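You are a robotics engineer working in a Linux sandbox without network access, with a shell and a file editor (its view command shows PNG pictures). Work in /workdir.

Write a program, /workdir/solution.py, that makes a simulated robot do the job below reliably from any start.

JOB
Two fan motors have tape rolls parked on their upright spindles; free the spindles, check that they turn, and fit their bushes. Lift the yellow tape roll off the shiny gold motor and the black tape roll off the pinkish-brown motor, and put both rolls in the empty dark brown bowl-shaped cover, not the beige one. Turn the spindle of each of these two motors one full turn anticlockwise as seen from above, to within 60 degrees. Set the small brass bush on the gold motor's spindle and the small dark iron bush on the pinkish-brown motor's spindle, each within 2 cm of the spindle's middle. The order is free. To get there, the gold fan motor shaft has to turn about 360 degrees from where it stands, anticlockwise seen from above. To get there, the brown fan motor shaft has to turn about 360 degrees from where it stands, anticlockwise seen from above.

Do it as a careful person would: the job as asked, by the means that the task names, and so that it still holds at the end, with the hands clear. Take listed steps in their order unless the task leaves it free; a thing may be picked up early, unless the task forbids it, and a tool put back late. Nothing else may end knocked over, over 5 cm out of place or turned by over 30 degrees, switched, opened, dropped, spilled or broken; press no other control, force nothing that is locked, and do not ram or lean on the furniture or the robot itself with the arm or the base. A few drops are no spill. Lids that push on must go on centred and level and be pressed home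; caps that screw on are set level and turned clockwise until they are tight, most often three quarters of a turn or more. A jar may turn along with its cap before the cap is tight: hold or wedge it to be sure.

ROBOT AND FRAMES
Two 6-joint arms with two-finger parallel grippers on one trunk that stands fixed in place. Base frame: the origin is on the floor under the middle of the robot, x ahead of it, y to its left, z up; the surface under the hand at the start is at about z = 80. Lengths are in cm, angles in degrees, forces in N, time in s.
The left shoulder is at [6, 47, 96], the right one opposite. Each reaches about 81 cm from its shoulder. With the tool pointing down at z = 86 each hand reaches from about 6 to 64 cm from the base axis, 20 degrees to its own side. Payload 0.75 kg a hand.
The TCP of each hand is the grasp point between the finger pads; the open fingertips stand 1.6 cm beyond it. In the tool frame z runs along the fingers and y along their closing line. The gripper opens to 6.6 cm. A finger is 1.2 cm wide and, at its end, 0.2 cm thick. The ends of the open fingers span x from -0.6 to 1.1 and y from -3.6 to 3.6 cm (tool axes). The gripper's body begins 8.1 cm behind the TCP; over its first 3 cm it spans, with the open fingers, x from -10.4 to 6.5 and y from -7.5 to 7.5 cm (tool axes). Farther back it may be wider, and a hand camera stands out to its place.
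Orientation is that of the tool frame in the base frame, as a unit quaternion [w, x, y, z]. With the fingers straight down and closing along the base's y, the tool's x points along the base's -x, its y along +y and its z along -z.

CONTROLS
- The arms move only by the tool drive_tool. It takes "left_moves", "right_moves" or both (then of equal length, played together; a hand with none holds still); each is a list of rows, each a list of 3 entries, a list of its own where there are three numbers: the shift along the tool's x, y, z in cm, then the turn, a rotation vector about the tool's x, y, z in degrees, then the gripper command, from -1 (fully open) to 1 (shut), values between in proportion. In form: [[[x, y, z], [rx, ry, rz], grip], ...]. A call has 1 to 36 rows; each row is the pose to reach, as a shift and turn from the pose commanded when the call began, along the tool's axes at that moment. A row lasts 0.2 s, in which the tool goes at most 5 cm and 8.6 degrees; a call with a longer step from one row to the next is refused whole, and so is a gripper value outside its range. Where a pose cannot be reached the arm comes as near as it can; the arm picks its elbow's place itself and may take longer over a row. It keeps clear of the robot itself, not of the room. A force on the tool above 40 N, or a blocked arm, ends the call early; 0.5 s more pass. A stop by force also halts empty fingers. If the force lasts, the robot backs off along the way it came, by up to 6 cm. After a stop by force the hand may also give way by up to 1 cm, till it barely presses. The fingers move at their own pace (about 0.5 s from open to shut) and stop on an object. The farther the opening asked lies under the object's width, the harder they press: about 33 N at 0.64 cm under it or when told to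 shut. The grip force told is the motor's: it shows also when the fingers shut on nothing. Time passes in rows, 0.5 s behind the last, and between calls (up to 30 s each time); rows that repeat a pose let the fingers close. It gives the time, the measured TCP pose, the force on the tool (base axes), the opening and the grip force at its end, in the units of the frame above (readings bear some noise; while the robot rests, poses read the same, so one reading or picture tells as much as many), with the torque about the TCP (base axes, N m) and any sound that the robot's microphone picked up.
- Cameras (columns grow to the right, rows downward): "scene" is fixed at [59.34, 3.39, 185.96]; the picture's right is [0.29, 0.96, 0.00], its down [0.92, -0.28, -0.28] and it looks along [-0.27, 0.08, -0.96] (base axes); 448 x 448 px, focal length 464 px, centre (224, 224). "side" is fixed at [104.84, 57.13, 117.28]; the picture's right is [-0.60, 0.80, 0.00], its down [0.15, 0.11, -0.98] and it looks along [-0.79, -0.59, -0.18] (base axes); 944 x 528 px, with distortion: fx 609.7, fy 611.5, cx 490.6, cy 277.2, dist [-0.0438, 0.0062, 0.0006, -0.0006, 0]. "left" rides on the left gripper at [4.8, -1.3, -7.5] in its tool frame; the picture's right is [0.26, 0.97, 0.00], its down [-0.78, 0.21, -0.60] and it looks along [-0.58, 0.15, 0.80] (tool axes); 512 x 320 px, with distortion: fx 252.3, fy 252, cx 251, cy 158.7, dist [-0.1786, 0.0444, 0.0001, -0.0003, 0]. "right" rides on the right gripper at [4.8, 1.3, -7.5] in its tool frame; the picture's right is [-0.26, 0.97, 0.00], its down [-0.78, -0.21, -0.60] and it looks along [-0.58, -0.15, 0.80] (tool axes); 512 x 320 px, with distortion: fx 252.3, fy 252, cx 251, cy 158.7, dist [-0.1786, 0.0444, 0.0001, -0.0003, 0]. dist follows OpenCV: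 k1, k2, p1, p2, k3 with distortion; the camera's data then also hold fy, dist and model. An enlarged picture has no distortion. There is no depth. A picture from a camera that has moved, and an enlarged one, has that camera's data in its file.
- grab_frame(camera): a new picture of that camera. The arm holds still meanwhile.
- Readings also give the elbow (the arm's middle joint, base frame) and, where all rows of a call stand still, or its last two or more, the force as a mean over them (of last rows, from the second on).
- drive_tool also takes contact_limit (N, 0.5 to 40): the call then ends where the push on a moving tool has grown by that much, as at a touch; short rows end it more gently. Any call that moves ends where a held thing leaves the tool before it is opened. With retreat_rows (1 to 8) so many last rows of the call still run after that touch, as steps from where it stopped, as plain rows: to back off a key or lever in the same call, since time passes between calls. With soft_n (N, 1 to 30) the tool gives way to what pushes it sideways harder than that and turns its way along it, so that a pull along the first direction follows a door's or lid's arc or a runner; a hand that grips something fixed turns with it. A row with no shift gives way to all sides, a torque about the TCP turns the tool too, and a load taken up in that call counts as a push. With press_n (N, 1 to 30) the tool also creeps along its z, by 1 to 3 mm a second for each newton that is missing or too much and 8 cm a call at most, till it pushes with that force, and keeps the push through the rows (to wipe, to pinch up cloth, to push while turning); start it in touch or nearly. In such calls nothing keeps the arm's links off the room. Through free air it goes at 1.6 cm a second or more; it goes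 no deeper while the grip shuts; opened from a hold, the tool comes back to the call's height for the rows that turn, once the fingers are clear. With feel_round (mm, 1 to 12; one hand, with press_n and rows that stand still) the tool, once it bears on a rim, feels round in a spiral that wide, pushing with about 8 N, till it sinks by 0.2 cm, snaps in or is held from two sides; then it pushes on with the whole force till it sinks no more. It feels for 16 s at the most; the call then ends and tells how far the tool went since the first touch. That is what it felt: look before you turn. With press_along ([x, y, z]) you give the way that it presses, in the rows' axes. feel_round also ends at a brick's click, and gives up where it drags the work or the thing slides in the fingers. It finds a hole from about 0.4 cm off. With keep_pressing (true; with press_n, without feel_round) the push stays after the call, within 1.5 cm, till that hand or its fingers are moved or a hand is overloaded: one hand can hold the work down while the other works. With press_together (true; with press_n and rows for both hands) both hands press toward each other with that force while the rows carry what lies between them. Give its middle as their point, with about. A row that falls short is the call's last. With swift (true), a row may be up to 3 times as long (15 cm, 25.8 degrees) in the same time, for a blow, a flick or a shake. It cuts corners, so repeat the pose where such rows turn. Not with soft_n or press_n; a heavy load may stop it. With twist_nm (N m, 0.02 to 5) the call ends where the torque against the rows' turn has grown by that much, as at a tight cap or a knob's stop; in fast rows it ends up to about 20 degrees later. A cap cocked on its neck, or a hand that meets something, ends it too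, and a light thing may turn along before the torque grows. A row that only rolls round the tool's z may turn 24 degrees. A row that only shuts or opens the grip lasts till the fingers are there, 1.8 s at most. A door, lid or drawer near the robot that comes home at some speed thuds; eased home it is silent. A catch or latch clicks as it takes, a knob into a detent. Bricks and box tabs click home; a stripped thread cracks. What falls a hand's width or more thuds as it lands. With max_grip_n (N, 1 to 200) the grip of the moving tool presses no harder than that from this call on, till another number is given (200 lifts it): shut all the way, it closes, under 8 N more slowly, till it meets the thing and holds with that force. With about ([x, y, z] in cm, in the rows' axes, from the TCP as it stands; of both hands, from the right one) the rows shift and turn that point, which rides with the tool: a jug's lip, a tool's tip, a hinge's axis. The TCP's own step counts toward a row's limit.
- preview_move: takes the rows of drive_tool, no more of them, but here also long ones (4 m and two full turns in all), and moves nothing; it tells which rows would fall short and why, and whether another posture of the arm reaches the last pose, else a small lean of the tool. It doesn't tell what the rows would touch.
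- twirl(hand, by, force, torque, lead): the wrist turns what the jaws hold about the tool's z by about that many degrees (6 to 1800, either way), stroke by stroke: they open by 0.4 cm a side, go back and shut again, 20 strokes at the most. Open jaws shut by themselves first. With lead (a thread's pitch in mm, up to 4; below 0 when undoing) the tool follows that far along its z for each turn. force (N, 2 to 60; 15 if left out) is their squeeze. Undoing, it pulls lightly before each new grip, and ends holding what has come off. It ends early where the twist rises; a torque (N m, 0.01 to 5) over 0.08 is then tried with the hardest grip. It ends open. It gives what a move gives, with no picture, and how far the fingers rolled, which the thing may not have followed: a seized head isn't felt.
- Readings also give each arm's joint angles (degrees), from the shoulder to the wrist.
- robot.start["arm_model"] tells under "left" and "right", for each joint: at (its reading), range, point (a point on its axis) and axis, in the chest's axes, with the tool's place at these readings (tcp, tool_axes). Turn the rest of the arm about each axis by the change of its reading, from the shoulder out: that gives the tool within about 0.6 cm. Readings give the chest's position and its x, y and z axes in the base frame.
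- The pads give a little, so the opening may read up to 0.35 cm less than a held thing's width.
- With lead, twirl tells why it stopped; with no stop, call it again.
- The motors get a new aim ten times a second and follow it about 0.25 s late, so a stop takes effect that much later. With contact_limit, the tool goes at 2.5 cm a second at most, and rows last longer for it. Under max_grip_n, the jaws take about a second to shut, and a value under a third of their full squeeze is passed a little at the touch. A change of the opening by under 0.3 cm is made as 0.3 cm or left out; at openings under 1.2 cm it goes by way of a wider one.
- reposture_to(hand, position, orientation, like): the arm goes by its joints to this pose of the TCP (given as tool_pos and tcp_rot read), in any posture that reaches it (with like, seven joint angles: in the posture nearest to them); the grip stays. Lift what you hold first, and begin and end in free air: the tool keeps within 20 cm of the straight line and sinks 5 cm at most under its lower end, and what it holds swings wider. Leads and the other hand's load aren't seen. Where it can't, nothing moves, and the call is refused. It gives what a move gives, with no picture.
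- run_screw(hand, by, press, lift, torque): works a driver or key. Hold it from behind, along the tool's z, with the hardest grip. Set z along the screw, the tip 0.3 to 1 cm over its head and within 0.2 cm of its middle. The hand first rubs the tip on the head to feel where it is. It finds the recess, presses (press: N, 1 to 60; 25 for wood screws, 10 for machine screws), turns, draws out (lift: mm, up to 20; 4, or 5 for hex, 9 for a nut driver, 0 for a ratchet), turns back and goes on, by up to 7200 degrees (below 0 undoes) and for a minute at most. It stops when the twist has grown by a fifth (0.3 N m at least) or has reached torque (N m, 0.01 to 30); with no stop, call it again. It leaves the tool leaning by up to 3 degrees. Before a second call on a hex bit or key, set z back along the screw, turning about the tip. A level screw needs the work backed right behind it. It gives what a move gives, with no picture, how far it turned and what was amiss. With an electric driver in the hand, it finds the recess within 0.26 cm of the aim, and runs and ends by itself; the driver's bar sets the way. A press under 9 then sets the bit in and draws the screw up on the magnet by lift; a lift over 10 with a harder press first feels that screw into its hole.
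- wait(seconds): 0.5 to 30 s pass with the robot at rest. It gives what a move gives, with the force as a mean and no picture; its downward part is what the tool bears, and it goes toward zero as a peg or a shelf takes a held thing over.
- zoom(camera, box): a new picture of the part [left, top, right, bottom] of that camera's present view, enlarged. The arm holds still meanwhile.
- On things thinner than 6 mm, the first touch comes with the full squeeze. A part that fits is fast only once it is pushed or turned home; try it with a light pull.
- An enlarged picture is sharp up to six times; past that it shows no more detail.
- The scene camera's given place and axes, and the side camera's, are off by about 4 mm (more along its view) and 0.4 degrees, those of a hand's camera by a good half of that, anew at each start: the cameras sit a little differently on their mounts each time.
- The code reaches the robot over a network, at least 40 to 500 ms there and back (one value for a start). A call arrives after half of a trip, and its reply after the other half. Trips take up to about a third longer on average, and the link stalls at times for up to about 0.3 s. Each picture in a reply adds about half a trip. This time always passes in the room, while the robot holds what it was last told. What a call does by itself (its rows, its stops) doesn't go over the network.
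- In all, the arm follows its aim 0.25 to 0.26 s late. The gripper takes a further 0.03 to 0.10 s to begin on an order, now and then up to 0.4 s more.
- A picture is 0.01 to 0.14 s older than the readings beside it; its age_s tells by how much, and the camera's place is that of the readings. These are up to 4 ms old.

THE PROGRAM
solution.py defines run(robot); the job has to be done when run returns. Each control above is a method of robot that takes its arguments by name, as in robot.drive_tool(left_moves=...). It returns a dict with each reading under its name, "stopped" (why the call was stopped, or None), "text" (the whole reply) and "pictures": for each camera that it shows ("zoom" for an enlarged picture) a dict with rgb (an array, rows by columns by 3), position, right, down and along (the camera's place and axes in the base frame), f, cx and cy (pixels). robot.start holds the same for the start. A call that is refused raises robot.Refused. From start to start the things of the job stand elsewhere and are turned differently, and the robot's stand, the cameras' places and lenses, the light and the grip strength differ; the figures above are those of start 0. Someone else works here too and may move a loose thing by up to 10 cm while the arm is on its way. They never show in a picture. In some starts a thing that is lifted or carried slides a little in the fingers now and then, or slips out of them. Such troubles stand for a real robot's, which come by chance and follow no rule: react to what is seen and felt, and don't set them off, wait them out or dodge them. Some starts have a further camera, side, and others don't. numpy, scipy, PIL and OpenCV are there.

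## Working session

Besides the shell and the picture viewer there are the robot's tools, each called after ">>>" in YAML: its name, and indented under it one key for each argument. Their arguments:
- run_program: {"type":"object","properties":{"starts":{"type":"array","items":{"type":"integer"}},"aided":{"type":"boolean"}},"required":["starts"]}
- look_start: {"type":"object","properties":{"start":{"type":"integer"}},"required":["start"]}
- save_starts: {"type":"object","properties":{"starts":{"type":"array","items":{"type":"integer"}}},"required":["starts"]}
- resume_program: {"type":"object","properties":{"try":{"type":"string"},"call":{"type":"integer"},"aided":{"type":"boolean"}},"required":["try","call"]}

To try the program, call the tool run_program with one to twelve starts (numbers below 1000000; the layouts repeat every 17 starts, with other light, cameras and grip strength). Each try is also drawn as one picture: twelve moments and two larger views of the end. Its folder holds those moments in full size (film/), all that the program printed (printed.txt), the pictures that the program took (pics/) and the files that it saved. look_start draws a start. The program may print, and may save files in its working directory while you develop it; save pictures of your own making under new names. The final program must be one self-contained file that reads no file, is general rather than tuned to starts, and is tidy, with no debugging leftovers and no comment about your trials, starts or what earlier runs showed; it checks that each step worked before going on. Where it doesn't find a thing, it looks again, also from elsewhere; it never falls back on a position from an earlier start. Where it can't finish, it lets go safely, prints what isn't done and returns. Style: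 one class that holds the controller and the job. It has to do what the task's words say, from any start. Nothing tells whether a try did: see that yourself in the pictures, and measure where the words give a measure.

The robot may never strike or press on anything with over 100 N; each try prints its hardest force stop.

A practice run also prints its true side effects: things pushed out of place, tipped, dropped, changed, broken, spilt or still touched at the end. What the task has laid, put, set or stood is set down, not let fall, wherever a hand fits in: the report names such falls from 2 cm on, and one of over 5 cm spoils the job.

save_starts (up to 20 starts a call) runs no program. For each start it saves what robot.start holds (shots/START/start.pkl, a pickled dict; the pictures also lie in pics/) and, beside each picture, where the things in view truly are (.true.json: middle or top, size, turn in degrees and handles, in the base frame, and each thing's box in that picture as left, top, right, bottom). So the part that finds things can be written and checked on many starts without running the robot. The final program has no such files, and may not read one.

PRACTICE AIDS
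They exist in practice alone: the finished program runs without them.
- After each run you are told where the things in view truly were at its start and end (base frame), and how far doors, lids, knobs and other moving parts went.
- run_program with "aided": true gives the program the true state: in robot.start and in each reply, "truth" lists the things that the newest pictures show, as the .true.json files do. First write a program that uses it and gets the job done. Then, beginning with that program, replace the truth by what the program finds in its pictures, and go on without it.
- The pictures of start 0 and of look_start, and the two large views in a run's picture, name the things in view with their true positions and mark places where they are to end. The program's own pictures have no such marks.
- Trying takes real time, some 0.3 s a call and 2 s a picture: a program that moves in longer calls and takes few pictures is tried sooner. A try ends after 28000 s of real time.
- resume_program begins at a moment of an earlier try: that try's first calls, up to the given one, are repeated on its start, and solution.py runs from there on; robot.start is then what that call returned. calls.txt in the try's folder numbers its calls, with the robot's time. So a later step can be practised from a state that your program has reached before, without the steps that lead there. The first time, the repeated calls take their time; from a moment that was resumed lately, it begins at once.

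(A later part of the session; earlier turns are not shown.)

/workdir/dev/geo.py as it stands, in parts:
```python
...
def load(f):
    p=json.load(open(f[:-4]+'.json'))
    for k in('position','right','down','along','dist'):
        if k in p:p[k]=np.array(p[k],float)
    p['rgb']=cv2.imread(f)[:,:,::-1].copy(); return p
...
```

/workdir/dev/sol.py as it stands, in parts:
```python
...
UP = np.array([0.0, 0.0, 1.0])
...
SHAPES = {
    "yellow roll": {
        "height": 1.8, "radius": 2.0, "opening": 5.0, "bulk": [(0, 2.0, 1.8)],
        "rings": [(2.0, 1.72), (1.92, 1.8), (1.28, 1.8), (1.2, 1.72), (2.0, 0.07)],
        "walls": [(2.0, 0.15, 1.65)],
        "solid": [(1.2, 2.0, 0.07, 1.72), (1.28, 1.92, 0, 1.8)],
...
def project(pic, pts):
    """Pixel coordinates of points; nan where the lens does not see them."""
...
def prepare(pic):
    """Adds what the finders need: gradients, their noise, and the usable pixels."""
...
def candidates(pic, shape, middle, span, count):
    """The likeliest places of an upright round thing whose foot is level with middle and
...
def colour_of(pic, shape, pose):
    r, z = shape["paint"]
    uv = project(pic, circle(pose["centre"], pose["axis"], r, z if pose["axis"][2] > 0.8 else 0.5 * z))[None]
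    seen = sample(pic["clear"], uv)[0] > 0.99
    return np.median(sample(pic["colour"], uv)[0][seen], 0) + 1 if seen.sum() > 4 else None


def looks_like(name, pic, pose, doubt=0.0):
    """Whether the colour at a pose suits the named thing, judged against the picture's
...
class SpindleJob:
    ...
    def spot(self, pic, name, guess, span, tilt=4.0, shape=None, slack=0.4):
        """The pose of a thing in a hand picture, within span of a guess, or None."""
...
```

View /tmp/a.png

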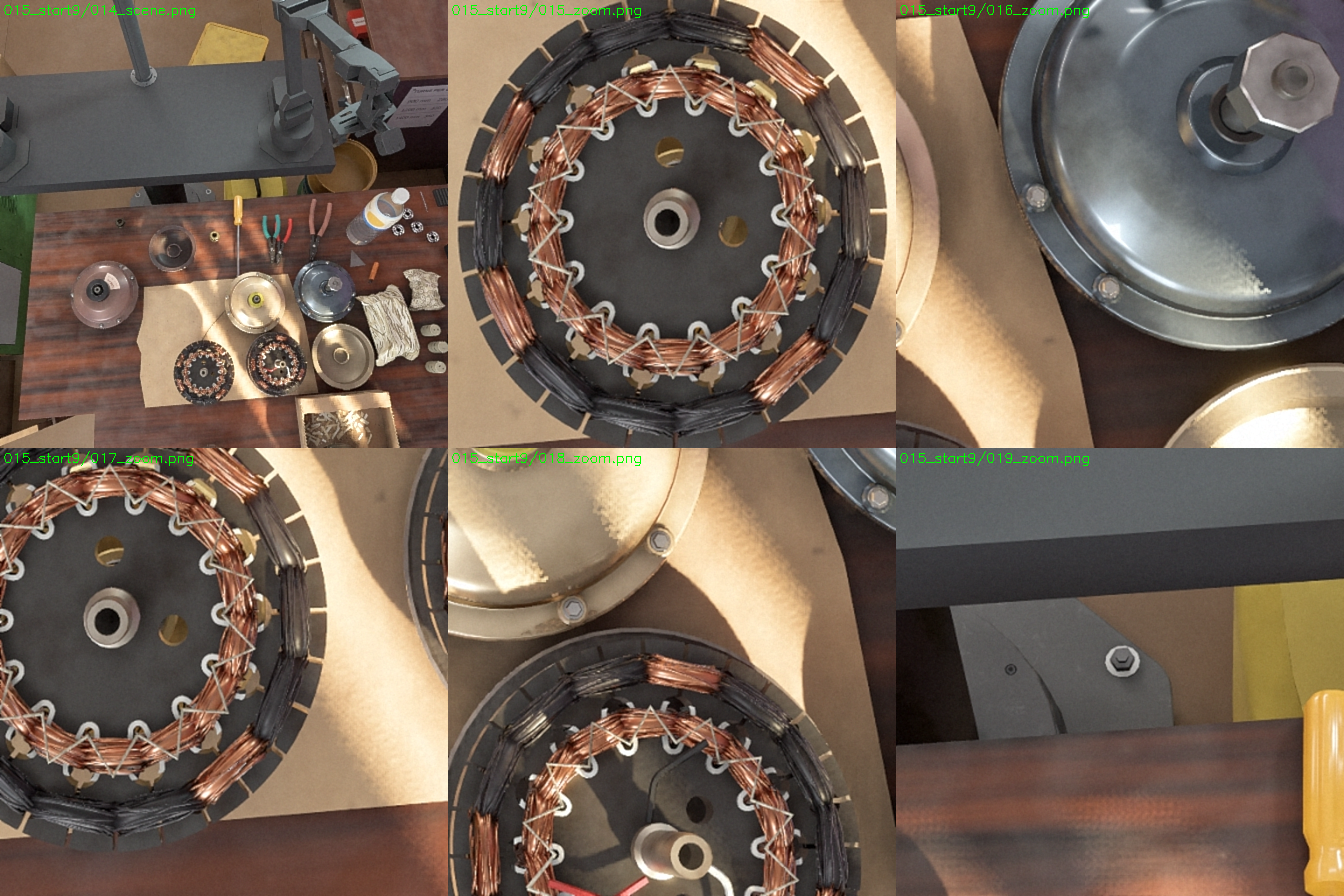

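```bash
cd /workdir && cat > /tmp/c.py <<'E'
import sys,pickle,numpy as np,cv2
sys.path.insert(0,'dev');from sol import *
L=pickle.load(open('runs/015_start9/log.pkl','rb'))
p=[e for e in L if e['kind']=='pic' and e['camera']=='scene' and e['pic']['f']<600][-1]['pic']
pic=prepare(p)
for c,s in candidates(pic,SHAPES['iron bush'],np.array([42,10,80.]),42,25):
    po={'centre':c,'axis':UP}
    print(c.round(1),round(s,2),colour_of(pic,SHAPES['iron bush'],po).round(),looks_like('iron bush',pic,po))
print(pic['grey'])
im=cv2.resize(p['rgb'][190:260,90:240,::-1],None,fx=8,fy=8,interpolation=cv2.INTER_CUBIC);cv2.imwrite('/tmp/a.png',im)
E
python3 /tmp/c.py; ls shots | head -50; ls dev
```

```text
[58.5 30.6 80. ] 0.75 [103.  94.  42.] False
[ 52.1 -15.3  80. ] 0.69 [44. 42. 40.] True
[38.4 19.8 80. ] 0.67 [203. 181. 138.] False
[77.1 14.3 80. ] 0.64 [128. 119. 110.] True
[52.9 39.1 80. ] 0.52 [186. 151. 115.] False
[60.8 46.2 80. ] 0.44 [168. 176. 181.] True
[54.4 33.8 80. ] 0.44 [250. 242. 218.] False
[79.2 18.6 80. ] 0.41 [133. 102.  86.] True
[50.1 18.8 80. ] 0.41 [189. 127. 100.] False
[69.6 36.1 80. ] 0.4 [92. 65. 55.] True
[24. 19. 80.] 0.4 [94. 92. 90.] True
[52.9 18.6 80. ] 0.4 [234. 206. 165.] False
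[31.7 -8.8 80. ] 0.39 [87. 76. 66.] True
[50.3 38.3 80. ] 0.37 [138.  97.  76.] False
[ 45.9 -13.8  80. ] 0.36 [182. 153. 143.] True
[ 48.9 -11.8  80. ] 0.35 [219. 196. 185.] True
[50.1 -7.6 80. ] 0.35 [154. 137. 132.] True
[27.  28.2 80. ] 0.35 [218. 179. 104.] False
[78.8 35.9 80. ] 0.35 [101.  89.  74.] True
[41.6  7.6 80. ] 0.34 [63. 54. 53.] True
[81.6 30.1 80. ] 0.33 [91. 72. 62.] True
[37.9 37.2 80. ] 0.33 [58. 50. 45.] True
[44.1 34.4 80. ] 0.33 [153. 103.  81.] False
[69.8 14.7 80. ] 0.32 [60. 50. 43.] True
[34.3 27.6 80. ] 0.31 [214. 165.  98.] False
87.0
0
1
10
11
12
13
14
15
16
17
18
19
2
20
21
22
23
24
25
26
27
28
29
3
30
31
32
33
34
35
36
4
5
6
7
8
9
build.sh
c1.py
calib.py
e1.py
e2.py
fv.py
g1.py
g2.py
g3.py
g4.py
g5.py
g6.py
g7.py
g8.py
g9.py
geo.py
head.py
hooks.py
job.py
job_v1.py
job_v2.py
job_v3.py
job_v4.py
k2.py
kin.py
lib0.py
mz.py
off.npy
s1.py
shapes.py
sol.py
tl.py
tt.py
vis.py
vision.py
x1.py
x2.py
x3.py
x5.py
```

View /tmp/a.png

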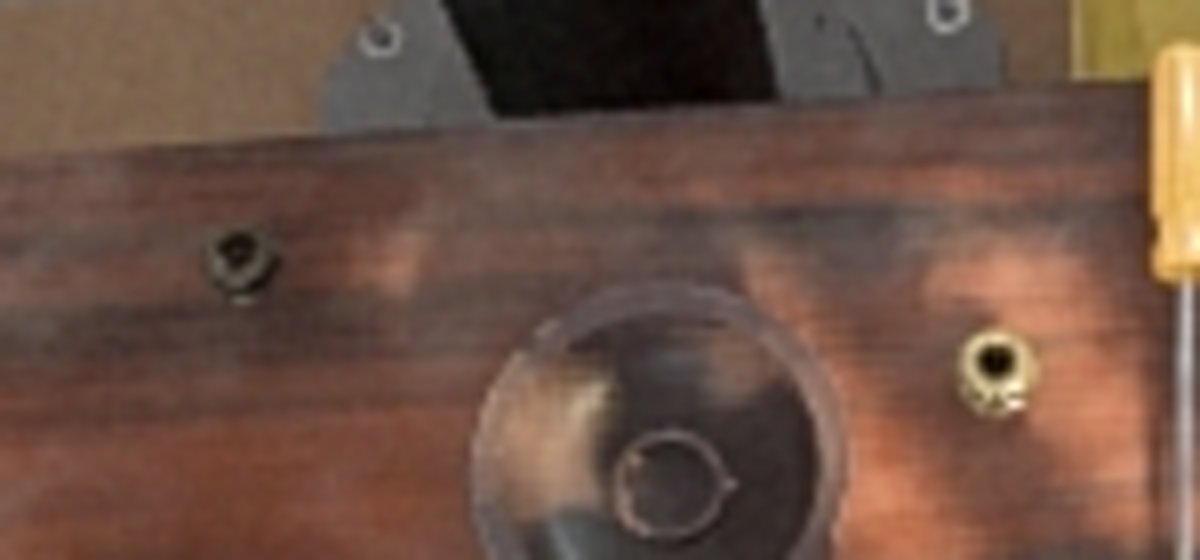

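>>> save_starts:
  starts: [100,101,102,103,104,105,106,107,108,109,110,111,112,113,114,115,116,117,118,119]

```text
shots/100: start.pkl, pics/000_scene.true.json, pics/000_right.true.json, pics/000_left.true.json, pics/000_side.true.json
shots/101: start.pkl, pics/000_scene.true.json, pics/000_right.true.json, pics/000_left.true.json, pics/000_side.true.json
shots/102: start.pkl, pics/000_scene.true.json, pics/000_right.true.json, pics/000_left.true.json, pics/000_side.true.json
shots/103: start.pkl, pics/000_scene.true.json, pics/000_right.true.json, pics/000_left.true.json, pics/000_side.true.json
shots/104: start.pkl, pics/000_scene.true.json, pics/000_right.true.json, pics/000_left.true.json, pics/000_side.true.json
shots/105: start.pkl, pics/000_scene.true.json, pics/000_right.true.json, pics/000_left.true.json, pics/000_side.true.json
shots/106: start.pkl, pics/000_scene.true.json, pics/000_right.true.json, pics/000_left.true.json, pics/000_side.true.json
shots/107: start.pkl, pics/000_scene.true.json, pics/000_right.true.json, pics/000_left.true.json, pics/000_side.true.json
shots/108: start.pkl, pics/000_scene.true.json, pics/000_right.true.json, pics/000_left.true.json, pics/000_side.true.json
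shots/109: start.pkl, pics/000_scene.true.json, pics/000_right.true.json, pics/000_left.true.json, pics/000_side.true.json
shots/110: start.pkl, pics/000_scene.true.json, pics/000_right.true.json, pics/000_left.true.json, pics/000_side.true.json
shots/111: start.pkl, pics/000_scene.true.json, pics/000_right.true.json, pics/000_left.true.json, pics/000_side.true.json
shots/112: start.pkl, pics/000_scene.true.json, pics/000_right.true.json, pics/000_left.true.json, pics/000_side.true.json
shots/113: start.pkl, pics/000_scene.true.json, pics/000_right.true.json, pics/000_left.true.json, pics/000_side.true.json
shots/114: start.pkl, pics/000_scene.true.json, pics/000_right.true.json, pics/000_left.true.json, pics/000_side.true.json
shots/115: start.pkl, pics/000_scene.true.json, pics/000_right.true.json, pics/000_left.true.json, pics/000_side.true.json
shots/116: start.pkl, pics/000_scene.true.json, pics/000_right.true.json, pics/000_left.true.json, pics/000_side.true.json
shots/117: start.pkl, pics/000_scene.true.json, pics/000_right.true.json, pics/000_left.true.json, pics/000_side.true.json
shots/118: start.pkl, pics/000_scene.true.json, pics/000_right.true.json, pics/000_left.true.json, pics/000_side.true.json
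shots/119: start.pkl, pics/000_scene.true.json, pics/000_right.true.json, pics/000_left.true.json, pics/000_side.true.json
```

>>> save_starts:
  starts: [120,121,122,123,124,125,126,127,128,129,130,131,132,133,134,135,136,137,138,139]

```text
shots/120: start.pkl, pics/000_scene.true.json, pics/000_right.true.json, pics/000_left.true.json, pics/000_side.true.json
shots/121: start.pkl, pics/000_scene.true.json, pics/000_right.true.json, pics/000_left.true.json, pics/000_side.true.json
shots/122: start.pkl, pics/000_scene.true.json, pics/000_right.true.json, pics/000_left.true.json, pics/000_side.true.json
shots/123: start.pkl, pics/000_scene.true.json, pics/000_right.true.json, pics/000_left.true.json, pics/000_side.true.json
shots/124: start.pkl, pics/000_scene.true.json, pics/000_right.true.json, pics/000_left.true.json, pics/000_side.true.json
shots/125: start.pkl, pics/000_scene.true.json, pics/000_right.true.json, pics/000_left.true.json, pics/000_side.true.json
shots/126: start.pkl, pics/000_scene.true.json, pics/000_right.true.json, pics/000_left.true.json, pics/000_side.true.json
shots/127: start.pkl, pics/000_scene.true.json, pics/000_right.true.json, pics/000_left.true.json, pics/000_side.true.json
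shots/128: start.pkl, pics/000_scene.true.json, pics/000_right.true.json, pics/000_left.true.json, pics/000_side.true.json
shots/129: start.pkl, pics/000_scene.true.json, pics/000_right.true.json, pics/000_left.true.json, pics/000_side.true.json
shots/130: start.pkl, pics/000_scene.true.json, pics/000_right.true.json, pics/000_left.true.json, pics/000_side.true.json
shots/131: start.pkl, pics/000_scene.true.json, pics/000_right.true.json, pics/000_left.true.json, pics/000_side.true.json
shots/132: start.pkl, pics/000_scene.true.json, pics/000_right.true.json, pics/000_left.true.json, pics/000_side.true.json
shots/133: start.pkl, pics/000_scene.true.json, pics/000_right.true.json, pics/000_left.true.json, pics/000_side.true.json
shots/134: start.pkl, pics/000_scene.true.json, pics/000_right.true.json, pics/000_left.true.json, pics/000_side.true.json
shots/135: start.pkl, pics/000_scene.true.json, pics/000_right.true.json, pics/000_left.true.json, pics/000_side.true.json
shots/136: start.pkl, pics/000_scene.true.json, pics/000_right.true.json, pics/000_left.true.json, pics/000_side.true.json
shots/137: start.pkl, pics/000_scene.true.json, pics/000_right.true.json, pics/000_left.true.json, pics/000_side.true.json
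shots/138: start.pkl, pics/000_scene.true.json, pics/000_right.true.json, pics/000_left.true.json, pics/000_side.true.json
shots/139: start.pkl, pics/000_scene.true.json, pics/000_right.true.json, pics/000_left.true.json, pics/000_side.true.json
```

>>> save_starts:
  starts: [140,141,142,143,144,145,146,147,148,149,150,151,152,153,154,155,156,157,158,159]

```text
shots/140: start.pkl, pics/000_scene.true.json, pics/000_right.true.json, pics/000_left.true.json, pics/000_side.true.json
shots/141: start.pkl, pics/000_scene.true.json, pics/000_right.true.json, pics/000_left.true.json, pics/000_side.true.json
shots/142: start.pkl, pics/000_scene.true.json, pics/000_right.true.json, pics/000_left.true.json, pics/000_side.true.json
shots/143: start.pkl, pics/000_scene.true.json, pics/000_right.true.json, pics/000_left.true.json, pics/000_side.true.json
shots/144: start.pkl, pics/000_scene.true.json, pics/000_right.true.json, pics/000_left.true.json, pics/000_side.true.json
shots/145: start.pkl, pics/000_scene.true.json, pics/000_right.true.json, pics/000_left.true.json, pics/000_side.true.json
shots/146: start.pkl, pics/000_scene.true.json, pics/000_right.true.json, pics/000_left.true.json, pics/000_side.true.json
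shots/147: start.pkl, pics/000_scene.true.json, pics/000_right.true.json, pics/000_left.true.json, pics/000_side.true.json
shots/148: start.pkl, pics/000_scene.true.json, pics/000_right.true.json, pics/000_left.true.json, pics/000_side.true.json
shots/149: start.pkl, pics/000_scene.true.json, pics/000_right.true.json, pics/000_left.true.json, pics/000_side.true.json
shots/150: start.pkl, pics/000_scene.true.json, pics/000_right.true.json, pics/000_left.true.json, pics/000_side.true.json
shots/151: start.pkl, pics/000_scene.true.json, pics/000_right.true.json, pics/000_left.true.json, pics/000_side.true.json
shots/152: start.pkl, pics/000_scene.true.json, pics/000_right.true.json, pics/000_left.true.json, pics/000_side.true.json
shots/153: start.pkl, pics/000_scene.true.json, pics/000_right.true.json, pics/000_left.true.json, pics/000_side.true.json
shots/154: start.pkl, pics/000_scene.true.json, pics/000_right.true.json, pics/000_left.true.json, pics/000_side.true.json
shots/155: start.pkl, pics/000_scene.true.json, pics/000_right.true.json, pics/000_left.true.json, pics/000_side.true.json
shots/156: start.pkl, pics/000_scene.true.json, pics/000_right.true.json, pics/000_left.true.json, pics/000_side.true.json
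shots/157: start.pkl, pics/000_scene.true.json, pics/000_right.true.json, pics/000_left.true.json, pics/000_side.true.json
shots/158: start.pkl, pics/000_scene.true.json, pics/000_right.true.json, pics/000_left.true.json, pics/000_side.true.json
shots/159: start.pkl, pics/000_scene.true.json, pics/000_right.true.json, pics/000_left.true.json, pics/000_side.true.json
```

```bash
cd /workdir && cat dev/s1.py; ls shots/100 shots/100/pics; head -c 700 shots/100/pics/000_scene.true.json
```

```text
import pickle,json,sol,numpy as np
np.set_printoptions(precision=2,suppress=True,linewidth=200)
N={'gold motor':'gold fan motor','brown motor':'brown fan motor','cover':'scorched motor cover','brass bush':'brass shaft bush','iron bush':'iron shaft bush'}
out={}
for s in range(37):
    S=pickle.load(open(f'../shots/{s}/start.pkl','rb'));T={}
    for cam in ('scene','left','right','side'):
        try: j=json.load(open(f'../shots/{s}/pics/000_{cam}.true.json'))
        except Exception: continue
        for t in (j if isinstance(j,list) else j.get('things',j.get('truth'))): T[t['name']]=t
    p=sol.prepare(S['pictures']['scene']);grey=np.median(p['colour'][...,1]);mean=np.median(p['colour'].reshape(-1,3),0)
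    for n,tn in N.items():
        if tn not in T: continue
        sh=sol.SHAPES[n];c=np.r_[T[tn]['centre'][:2],80+sh.get('level',0)]
        cs=sol.candidates(p,sh,np.r_[42,10,c[2]],42,25)
        for k,(cc,sc) in enumerate(cs):
            col=sol.colour_of(p,sh,dict(centre=cc,axis=sol.UP))
            if col is None: continue
            out.setdefault(n,[]).append((s,k,np.linalg.norm(cc-c),sc,*col,grey,*cc[:2]))
pickle.dump(out,open('/tmp/sv.pkl','wb'))
for n,v in out.items():
    v=np.array(v);t=v[v[:,2]<2];f=v[v[:,2]>4]
    print(n,'found',len(set(t[:,0])),'of',len(set(v[:,0])),'ranks',np.bincount(t[:,1].astype(int)),'score',np.percentile(t[:,3],[0,10,50]),'err',t[:,2].max())
    for nm,x in (('g/r',t[:,5]/t[:,4]),('b/g',t[:,6]/t[:,5]),('light',t[:,5]/t[:,7]),('g',t[:,5])): print('    ',nm,np.percentile(x,[0,10,50,90,100]))
shots/100:
pics
start.pkl

shots/100/pics:
000_left.json
000_left.png
000_left.true.json
000_right.json
000_right.png
000_right.true.json
000_scene.json
000_scene.png
000_scene.true.json
000_side.json
000_side.png
000_side.true.json
{"time_s": 0.0, "things": [{"name": "yellow tape roll", "centre": [58.5, 30.2, 87.3], "size": [4.0, 4.0, 1.8], "yaw": -90.0, "tilt": 0, "foot_top_z": [86.4, 88.2], "box": [324, 250, 346, 270]}, {"name": "cover", "top": [43.2, 9.0, 80.4], "size": [7.1, 7.1], "yaw": 92.0}, {"name": "insulating tape roll", "centre": [53.0, -12.0, 89.3], "size": [6.0, 5.7, 1.8], "yaw": -90.0, "tilt": 0, "foot_top_z": [88.4, 90.2], "box": [114, 309, 146, 341]}, {"name": "gold fan motor shaft", "centre": [58.5, 30.2, 87.9], "handles": [[58.5, 30.2, 88.5]], "moves": "turns", "axis": [0.0, 0.0, 1.0], "pivot": [58.5, 30.2, 85.8], "now": 0.0, "shut_open": [0.0, 360.0], "box": [330, 256, 340, 264]}, {"name": "brown fan
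```

```bash
cd /workdir/dev && cat > s2.py <<'E'
import pickle,json,sol,numpy as np,glob,cv2
np.set_printoptions(precision=2,suppress=True,linewidth=200)
N={'gold motor':'gold fan motor','brown motor':'brown fan motor','cover':'scorched motor cover','brass bush':'brass shaft bush','iron bush':'iron shaft bush'}
out={};crops={'brass bush':[], 'iron bush':[]}
for s in list(range(37))+list(range(100,160)):
    S=pickle.load(open(f'../shots/{s}/start.pkl','rb'));T={};V=set()
    for cam in ('scene','left','right','side'):
        try: j=json.load(open(f'../shots/{s}/pics/000_{cam}.true.json'))
        except Exception: continue
        for t in j['things']:
            T[t['name']]=t
            if cam=='scene': V.add(t['name'])
    p=sol.prepare(S['pictures']['scene']);p['grey']=grey=np.median(p['colour'][...,1]);mean=np.median(p['colour'].reshape(-1,3),0)
    for n,tn in N.items():
        if tn not in V: continue
        sh=sol.SHAPES[n];c=np.r_[T[tn]['centre'][:2],80+sh.get('level',0)]
        cs=sol.candidates(p,sh,c,2,1)
        if not cs: print(s,n,'none');continue
        cc,sc=cs[0]
        col=sol.colour_of(p,sh,dict(centre=cc,axis=sol.UP))
        out.setdefault(n,[]).append((s,sol.looks_like(n,p,dict(centre=cc,axis=sol.UP)),np.linalg.norm(cc-c),sc,*col,grey,*mean,*cc[:2]))
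        if n in crops:
            u=sol.project(p,cc+.7*sol.UP).astype(int);im=cv2.resize(p['rgb'][u[1]-14:u[1]+14,u[0]-14:u[0]+14,::-1],(84,84),interpolation=cv2.INTER_CUBIC);cv2.putText(im,str(s),(1,10),0,.35,(0,255,0));crops[n].append(im)
pickle.dump(out,open('/tmp/sv.pkl','wb'))
for n,v in out.items():
    t=np.array(v,float)
    print(n,len(t),'colour fails',t[t[:,1]==0,0],'score',np.percentile(t[:,3],[0,10,50]),'err',t[:,2].max())
    br=(0.815-t[:,6]/t[:,5])/.05+np.log(t[:,5]/t[:,7]/1.25)/.35
    for nm,x in (('r/g',t[:,4]/t[:,5]),('b/g',t[:,6]/t[:,5]),('light',t[:,5]/t[:,7]),('brassy',br)): print('    ',nm,np.percentile(x,[0,3,10,50,90,97,100]),t[np.argsort(x)[[0,1,-2,-1]],0])
ims=crops['brass bush']+[np.zeros((84,84,3),np.uint8)]*(-len(crops['brass bush'])%16)+crops['iron bush'];ims+=[np.zeros((84,84,3),np.uint8)]*(-len(ims)%16)
cv2.imwrite('/tmp/a.png',np.vstack([np.hstack(ims[i:i+16]) for i in range(0,len(ims),16)]))
E
python3 s2.py
```

```text
gold motor 97 colour fails [] score [0.19 0.29 0.33] err 1.7492855684535893
     r/g [1.   1.05 1.09 1.12 1.17 1.21 1.24] [ 17. 137. 111. 122.]
     b/g [0.76 0.78 0.79 0.81 0.85 0.87 0.87] [ 14. 115. 148. 139.]
     light [1.82 1.97 2.14 2.28 2.45 2.59 2.71] [  5. 120.  35.  27.]
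     brassy [0.38 0.59 1.   1.79 2.29 2.55 2.99] [ 17. 148. 115.  14.]
brown motor 97 colour fails [] score [0.28 0.35 0.39] err 1.5297058540778357
     r/g [1.13 1.19 1.22 1.26 1.3  1.35 1.37] [ 28. 137. 111. 102.]
     b/g [0.88 0.89 0.9  0.94 0.96 0.98 0.99] [102. 111. 150. 137.]
     light [1.16 1.18 1.19 1.24 1.36 1.49 1.54] [144.  19.  28. 117.]
     brassy [-3.67 -3.07 -2.94 -2.4  -1.74 -1.6  -1.36] [137. 150. 111. 102.]
cover 87 colour fails [] score [0.25 0.35 0.43] err 1.4758048651498599
     r/g [1.05 1.08 1.14 1.21 1.28 1.31 1.4 ] [137.  16. 116.  14.]
     b/g [0.86 0.87 0.89 0.93 1.   1.02 1.06] [ 14. 102. 135. 137.]
     light [0.94 0.97 1.   1.16 1.27 1.32 1.35] [  5. 120. 141. 131.]
     brassy [-5.6  -4.68 -4.28 -2.53 -1.57 -1.16 -0.93] [137. 135. 102.  14.]
brass bush 97 colour fails [] score [0.41 0.56 0.67] err 1.6114693350273468
     r/g [1.01 1.08 1.09 1.12 1.17 1.19 1.23] [150. 137. 112.   3.]
     b/g [0.71 0.73 0.74 0.78 0.8  0.81 0.85] [  3. 139. 101. 150.]
     light [1.47 1.51 1.58 1.81 2.13 2.24 2.31] [ 25. 133. 116. 125.]
     brassy [0.96 1.07 1.3  1.79 2.5  2.98 3.15] [134. 150.   3. 139.]
iron bush 97 colour fails [] score [0.22 0.33 0.46] err 1.5102231075402157
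     r/g [0.99 1.03 1.06 1.1  1.17 1.22 1.24] [  8. 150.  14. 102.]
     b/g [0.82 0.84 0.86 0.88 0.91 0.94 1.  ] [125. 140. 141.   8.]
     light [0.75 0.78 0.84 0.93 1.08 1.18 1.2 ] [119.   3. 125. 138.]
     brassy [-4.31 -3.48 -2.74 -2.16 -1.49 -1.1  -0.31] [  8. 141. 106. 125.]
```

View /tmp/a.png

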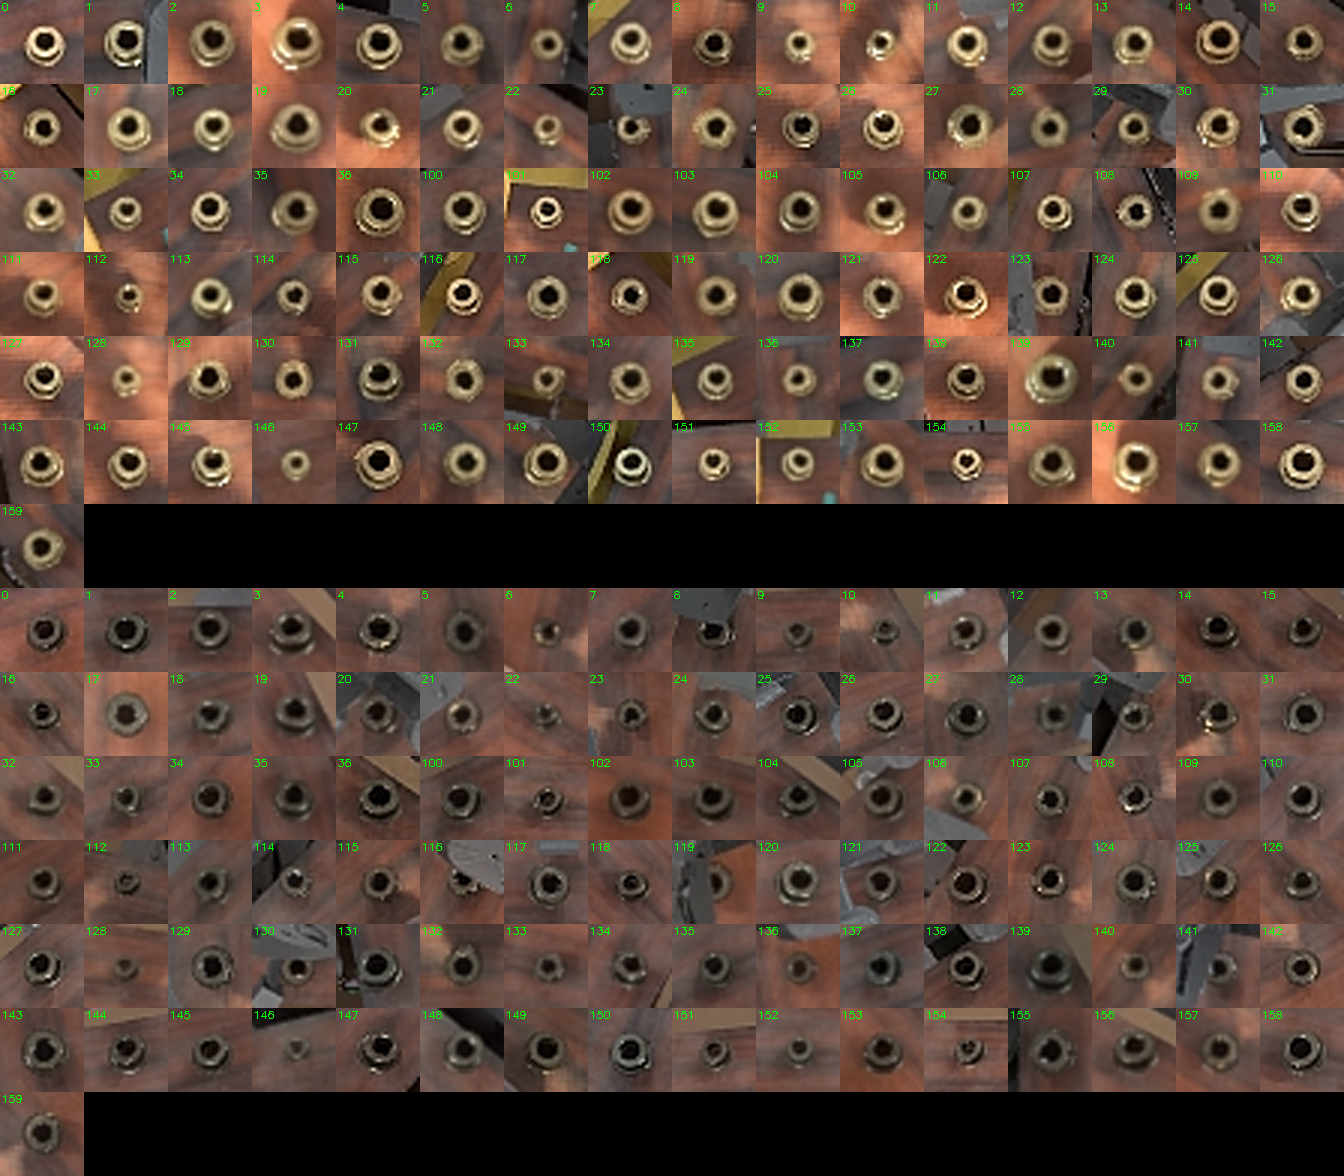

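```bash
cd /workdir && cat dev/tl.py; python3 dev/tl.py runs/015_start10 208 217; cat > dev/f1.py <<'E'
"""false matches of roll / bush on bare spindles"""
import sys,pickle,glob,numpy as np
sys.path.insert(0,'/workdir/dev');import sol
from sol import *
J=SpindleJob.__new__(SpindleJob)
for r in sorted(glob.glob('/workdir/runs/01[235]_start*')):
    L=pickle.load(open(r+'/log.pkl','rb'));P={e['n']:e for e in L if e['kind']=='pic'};out=[];done=set()
    for e in L:
        if e['kind']!='fit' or not e['result'] or e['shape']['radius']<8 or e['n'] in done: continue
        p=P[e['n']]
        if p['camera']=='scene': continue
        best=max((x for x in L if x['kind']=='fit' and x['n']==e['n'] and x['result'] and x['shape']['radius']>8),key=lambda x:x['result']['match'])
        done.add(e['n']);f=best['result'];hand=p['camera'];motor,roll,bush=J.SIDES[hand]
        if f['match']<0.42 or p['opening']<3.5: continue
        pic=prepare(p['pic']);pic['clear']=np.unpackbits(e['clear'])[:pic['clear'].size].reshape(pic['clear'].shape).astype(np.float32)
        loaded=len(e['shape']['solid'])>6
        whole='dist' in pic
        name=roll if whole else bush
        s=J.spot(pic,name,f,1.5,tilt=0.5) if whole else J.spot(pic,name,f,0,tilt=1)
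        out.append('%s%s:%s'%(name[:2],'*' if loaded else '', '-' if s is None else '%.2f/%.1f/%.1f'%(s['match'],np.linalg.norm((s['centre']-f['centre'])[:2]),s['centre'][2]-f['centre'][2])))
    print(r[-11:],' '.join(out))
E
python3 dev/f1.py
```

```text
import pickle,numpy as np,sys
from scipy.spatial.transform import Rotation as R
np.set_printoptions(precision=2,suppress=True,linewidth=200)
L=pickle.load(open(sys.argv[1]+'/log.pkl','rb'));a,b=int(sys.argv[2]),int(sys.argv[3]);keys=sys.argv[4:]
TIP=np.array([.3,0,1.65])
for e in L:
    if e['kind']=='move' and a<=e['n']<=b:
        h='right' if 'right_moves' in e['args'] else 'left'
        if h+'_moves' not in e['args']: continue
        s=e['st'];w,x,y,z=s[h+'_tcp_rot'];r=R.from_quat([x,y,z,w]).as_matrix()
        print(e['n'],h[0],len(e['args'][h+'_moves']),np.array(e['args'][h+'_moves'][-1][0]),np.array(e['args'][h+'_moves'][-1][1]).round(1),np.array(s[h+'_tool_pos'])+r@TIP,r[:,2],s[h+'_contact_force'],s[h+'_gripper_width'],s['stopped'] or '')
    if e['kind']=='pic' and a<=e['n']<=b and keys:
        print('pic',e['n'],[(n,t['centre'],t.get('tilt')) for n,t in e['T'].items() if any(k in n for k in keys)])
208 r 3 [ 2.73 -0.57  6.57] [ 0.3  2.7 -0.2] [29.21  1.86 83.08] [ 0.12  0.28 -0.95] [1.5, 2.6, 6.0] 4.2 
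210 r 2 [-0.27  0.59  0.86] [ 0.6  0.5 -0.2] [28.8   2.26 81.83] [ 0.12  0.26 -0.96] [-8.1, -17.9, 1.3] 4.2 
211 r 1 [-1.57 -0.23 -2.32] [-0.2 -3.3  0. ] [29.08  2.66 82.26] [ 0.13  0.27 -0.95] [-1.0, -2.9, -7.4] 4.2 
212 r 1 [ 0.62 -0.1   0.19] [ 0.2  0.7 -0.3] [29.06  2.49 82.07] [ 0.13  0.27 -0.95] [6.7, 14.4, -5.8] 4.2 
213 r 5 [2.06 0.22 3.57] [0. 3. 0.] [28.93  2.3  80.34] [ 0.12  0.26 -0.96] [1.5, 2.6, 6.1] 4.2 
214 r 1 [0 0 0] [0 0 0] [28.95  2.37 80.35] [ 0.13  0.27 -0.96] [2.3, 4.6, 9.4] 2.44 
215 r 5 [-2.43 -0.09 -5.16] [-0.2 -2.8  0.4] [28.98  2.2  83.09] [ 0.12  0.26 -0.96] [-0.3, 2.9, -8.9] 2.34 
217 r 2 [-1.19  0.05 -3.81] [-0.   0.1 -0. ] [28.99  2.23 86.97] [ 0.12  0.26 -0.96] [-1.3, -0.7, -9.9] 2.34 
/012_start3 bl*:0.73/0.1/-0.2 bl:- ir:- ir:- ir*:0.63/0.0/-0.1 ye*:0.67/0.0/0.0 ye:- br:- br:- br*:0.54/0.0/0.1
/012_start4 bl*:0.75/0.1/-0.2 bl:- ir:- ir:- ir*:- ye*:0.68/0.1/-0.0 ye:- br:- br:- br*:-
/013_start0 bl*:0.75/0.2/-0.2 bl:- ir:- ir:- ir*:0.63/0.0/-0.1 ye*:0.63/0.1/-0.1 ye:- br:- br:- br*:0.53/0.0/0.1
/013_start1 bl*:0.72/0.2/-0.3 bl:- ir:- ir:- ir*:0.60/0.0/-0.1 ye*:0.66/0.1/-0.1 ye:- br:- br:- br*:0.57/0.0/0.1
/013_start2 bl*:0.72/0.2/-0.3 bl:- ir:- ir:- ir*:0.60/0.0/-0.1 ye*:0.63/0.1/-0.0 ye:- br:- br:- br*:0.58/0.0/0.1
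/013_start5 bl*:0.73/0.2/-0.2 bl:- ir:- ir:- ir*:0.67/0.0/-0.1 ye*:0.67/0.1/0.0 ye:- br:- br:- br*:0.54/0.0/0.1
/013_start6 bl*:0.67/0.2/-0.3 bl:- ir:- ir:- ir*:0.59/0.1/-0.1 ye*:0.66/0.1/-0.1 ye:- br:- br:- br*:0.54/0.0/0.2
/013_start7 bl*:0.73/0.1/-0.2 bl:- ir:- ir:- ir*:0.66/0.1/-0.0 ye*:0.68/0.1/-0.0 ye:- br:- br:- br*:0.58/0.0/0.1
015_start10 ye*:0.64/0.1/-0.1 ye*:0.65/0.1/-0.0 ye:- br:- br:- br*:0.56/0.0/0.1 bl*:0.63/0.3/-0.4 bl*:0.63/0.3/-0.5 bl:- ir:- ir:- ir*:0.54/0.1/-0.1
015_start11 ye*:0.67/0.1/0.0 ye*:0.68/0.1/0.0 ye:- br:- br:- br*:0.61/0.0/0.1 bl*:0.75/0.2/-0.2 bl*:0.75/0.2/-0.2 bl:- ir:- ir:- ir*:0.65/0.1/-0.0
/015_start4 ye*:0.68/0.1/-0.0 ye*:0.66/0.1/-0.0 ye:- br:- br:- br*:0.57/0.0/0.0 bl*:0.74/0.1/-0.2 bl*:0.75/0.1/-0.2 bl:- ir:- ir:- ir*:0.65/0.0/-0.0
/015_start9 
```

```bash
cd /workdir && python3 dev/tl.py runs/015_start10 204 236 iron | cut -c1-150; grep calib runs/015_start10/notes.txt; python3 dev/fv.py /tmp/a.png 3 448 015_start10:205,209,216,225,231,236
```

```text
204 r 1 [0 0 0] [0 0 0] [28.25 -2.22 91.81] [ 0.01  0.03 -1.  ] [1.1, 1.8, 1.3] 6.6 
pic 205 [('iron shaft bush', [29.2, 1.9, 80.7], 0)]
206 r 4 [-3.88  1.17  1.95] [ -1.5 -18.8   0.4] [29.14  2.11 87.92] [ 0.12  0.29 -0.95] [8.7, 19.0, -1.1] 6.6 
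207 r 1 [0 0 0] [0 0 0] [29.03  2.16 87.81] [ 0.12  0.29 -0.95] [3.3, 9.2, -4.9] 4.2 
208 r 3 [ 2.73 -0.57  6.57] [ 0.3  2.7 -0.2] [29.21  1.86 83.08] [ 0.12  0.28 -0.95] [1.5, 2.6, 6.0] 4.2 
pic 209 [('iron shaft bush', [29.2, 1.9, 80.7], 0)]
210 r 2 [-0.27  0.59  0.86] [ 0.6  0.5 -0.2] [28.8   2.26 81.83] [ 0.12  0.26 -0.96] [-8.1, -17.9, 1.3] 4.2 
211 r 1 [-1.57 -0.23 -2.32] [-0.2 -3.3  0. ] [29.08  2.66 82.26] [ 0.13  0.27 -0.95] [-1.0, -2.9, -7.4] 4.2 
212 r 1 [ 0.62 -0.1   0.19] [ 0.2  0.7 -0.3] [29.06  2.49 82.07] [ 0.13  0.27 -0.95] [6.7, 14.4, -5.8] 4.2 
213 r 5 [2.06 0.22 3.57] [0. 3. 0.] [28.93  2.3  80.34] [ 0.12  0.26 -0.96] [1.5, 2.6, 6.1] 4.2 
214 r 1 [0 0 0] [0 0 0] [28.95  2.37 80.35] [ 0.13  0.27 -0.96] [2.3, 4.6, 9.4] 2.44 
215 r 5 [-2.43 -0.09 -5.16] [-0.2 -2.8  0.4] [28.98  2.2  83.09] [ 0.12  0.26 -0.96] [-0.3, 2.9, -8.9] 2.34 
pic 216 [('iron shaft bush', [29.4, 2.4, 83.5], 3)]
217 r 2 [-1.19  0.05 -3.81] [-0.   0.1 -0. ] [28.99  2.23 86.97] [ 0.12  0.26 -0.96] [-1.3, -0.7, -9.9] 2.34 
218 r 4 [ 4.41 -7.28 -1.23] [2.8 3.4 6.1] [33.54 -4.64 87.36] [ 0.13  0.21 -0.97] [10.7, 16.8, -4.5] 2.34 
219 r 2 [2.   0.18 5.98] [0.2 2.4 0. ] [33.54 -4.75 83.18] [ 0.13  0.19 -0.97] [2.4, 2.4, 5.4] 2.34 
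220 r 7 [0.66 0.03 2.79] [-0.  -0.2  0.1] [33.55 -4.69 80.48] [ 0.13  0.19 -0.97] [3.0, 3.1, 5.6] 2.34 
221 r 1 [0 0 0] [0 0 0] [33.54 -4.7  80.47] [ 0.13  0.19 -0.97] [0.5, 1.4, 0.4] 3.34 
222 r 6 [-2.77 -0.05 -8.37] [ 0.  -2.6  0. ] [33.59 -4.64 86.67] [ 0.13  0.19 -0.97] [0.5, -0.3, -9.9] 3.34 
223 r 3 [ 1.41 -0.15 -3.59] [-0.3 14.4  0.2] [32.32 -6.67 91.88] [ 0.02  0.03 -1.  ] [-11.7, -16.7, -2.9] 3.34 
224 r 1 [0 0 0] [0 0 0] [32.31 -6.67 91.88] [ 0.01  0.02 -1.  ] [2.8, 4.6, 1.7] 6.6 
pic 225 [('iron shaft bush', [34.1, -4.5, 80.7], 0)]
226 r 4 [-2.34 -0.25  2.66] [ -5.4 -18.4   0.6] [33.89 -4.19 87.59] [ 0.09  0.31 -0.95] [11.4, 17.7, -1.8] 6.6 
227 r 1 [0 0 0] [0 0 0] [33.88 -4.27 87.59] [ 0.09  0.31 -0.95] [11.3, 16.7, -1.5] 4.2 
228 r 3 [ 2.67 -0.97  6.37] [-0.   2.7  0.3] [34.2  -4.36 82.81] [ 0.09  0.31 -0.95] [1.7, 3.4, 5.4] 4.2 
pic 229 [('iron shaft bush', [34.1, -4.5, 80.7], 0)]
230 r 1 [-1.83  0.85 -2.68] [ 5.1 -2.1 -1.8] [34.01 -4.11 83.24] [ 0.15  0.25 -0.96] [0.0, -0.8, -9.5] 4.2 
pic 231 [('iron shaft bush', [34.1, -4.5, 80.7], 0)]
232 r 2 [2.21 0.09 3.43] [0.2 2.7 0. ] [33.78 -4.15 82.04] [ 0.16  0.25 -0.96] [2.9, 1.9, 6.7] 4.2 
233 r 5 [ 0.41 -0.26  1.34] [0.1 0.  0.3] [33.85 -4.38 80.43] [ 0.15  0.24 -0.96] [-1.4, -1.5, 4.9] 4.2 
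234 r 1 [0 0 0] [0 0 0] [34.02 -4.22 80.53] [ 0.16  0.25 -0.95] [-2.0, -3.7, 6.1] 2.4 
235 r 5 [-2.51 -0.02 -5.15] [-0.2 -2.5  0.4] [34.07 -4.24 83.46] [ 0.16  0.24 -0.96] [0.5, 0.9, -9.5] 2.4 
pic 236 [('iron shaft bush', [34.2, -4.5, 83.7], 1)]
[21 14s] calibrate left [0.24 0.02 -0.44] 0.76
[50 51s] calibrate left [0.24 0.02 -0.46] 0.82
[136 176s] calibrate right [0.33 0.15 -0.12] 0.82
[166 210s] calibrate right [0.33 0.15 -0.12] 0.85
```

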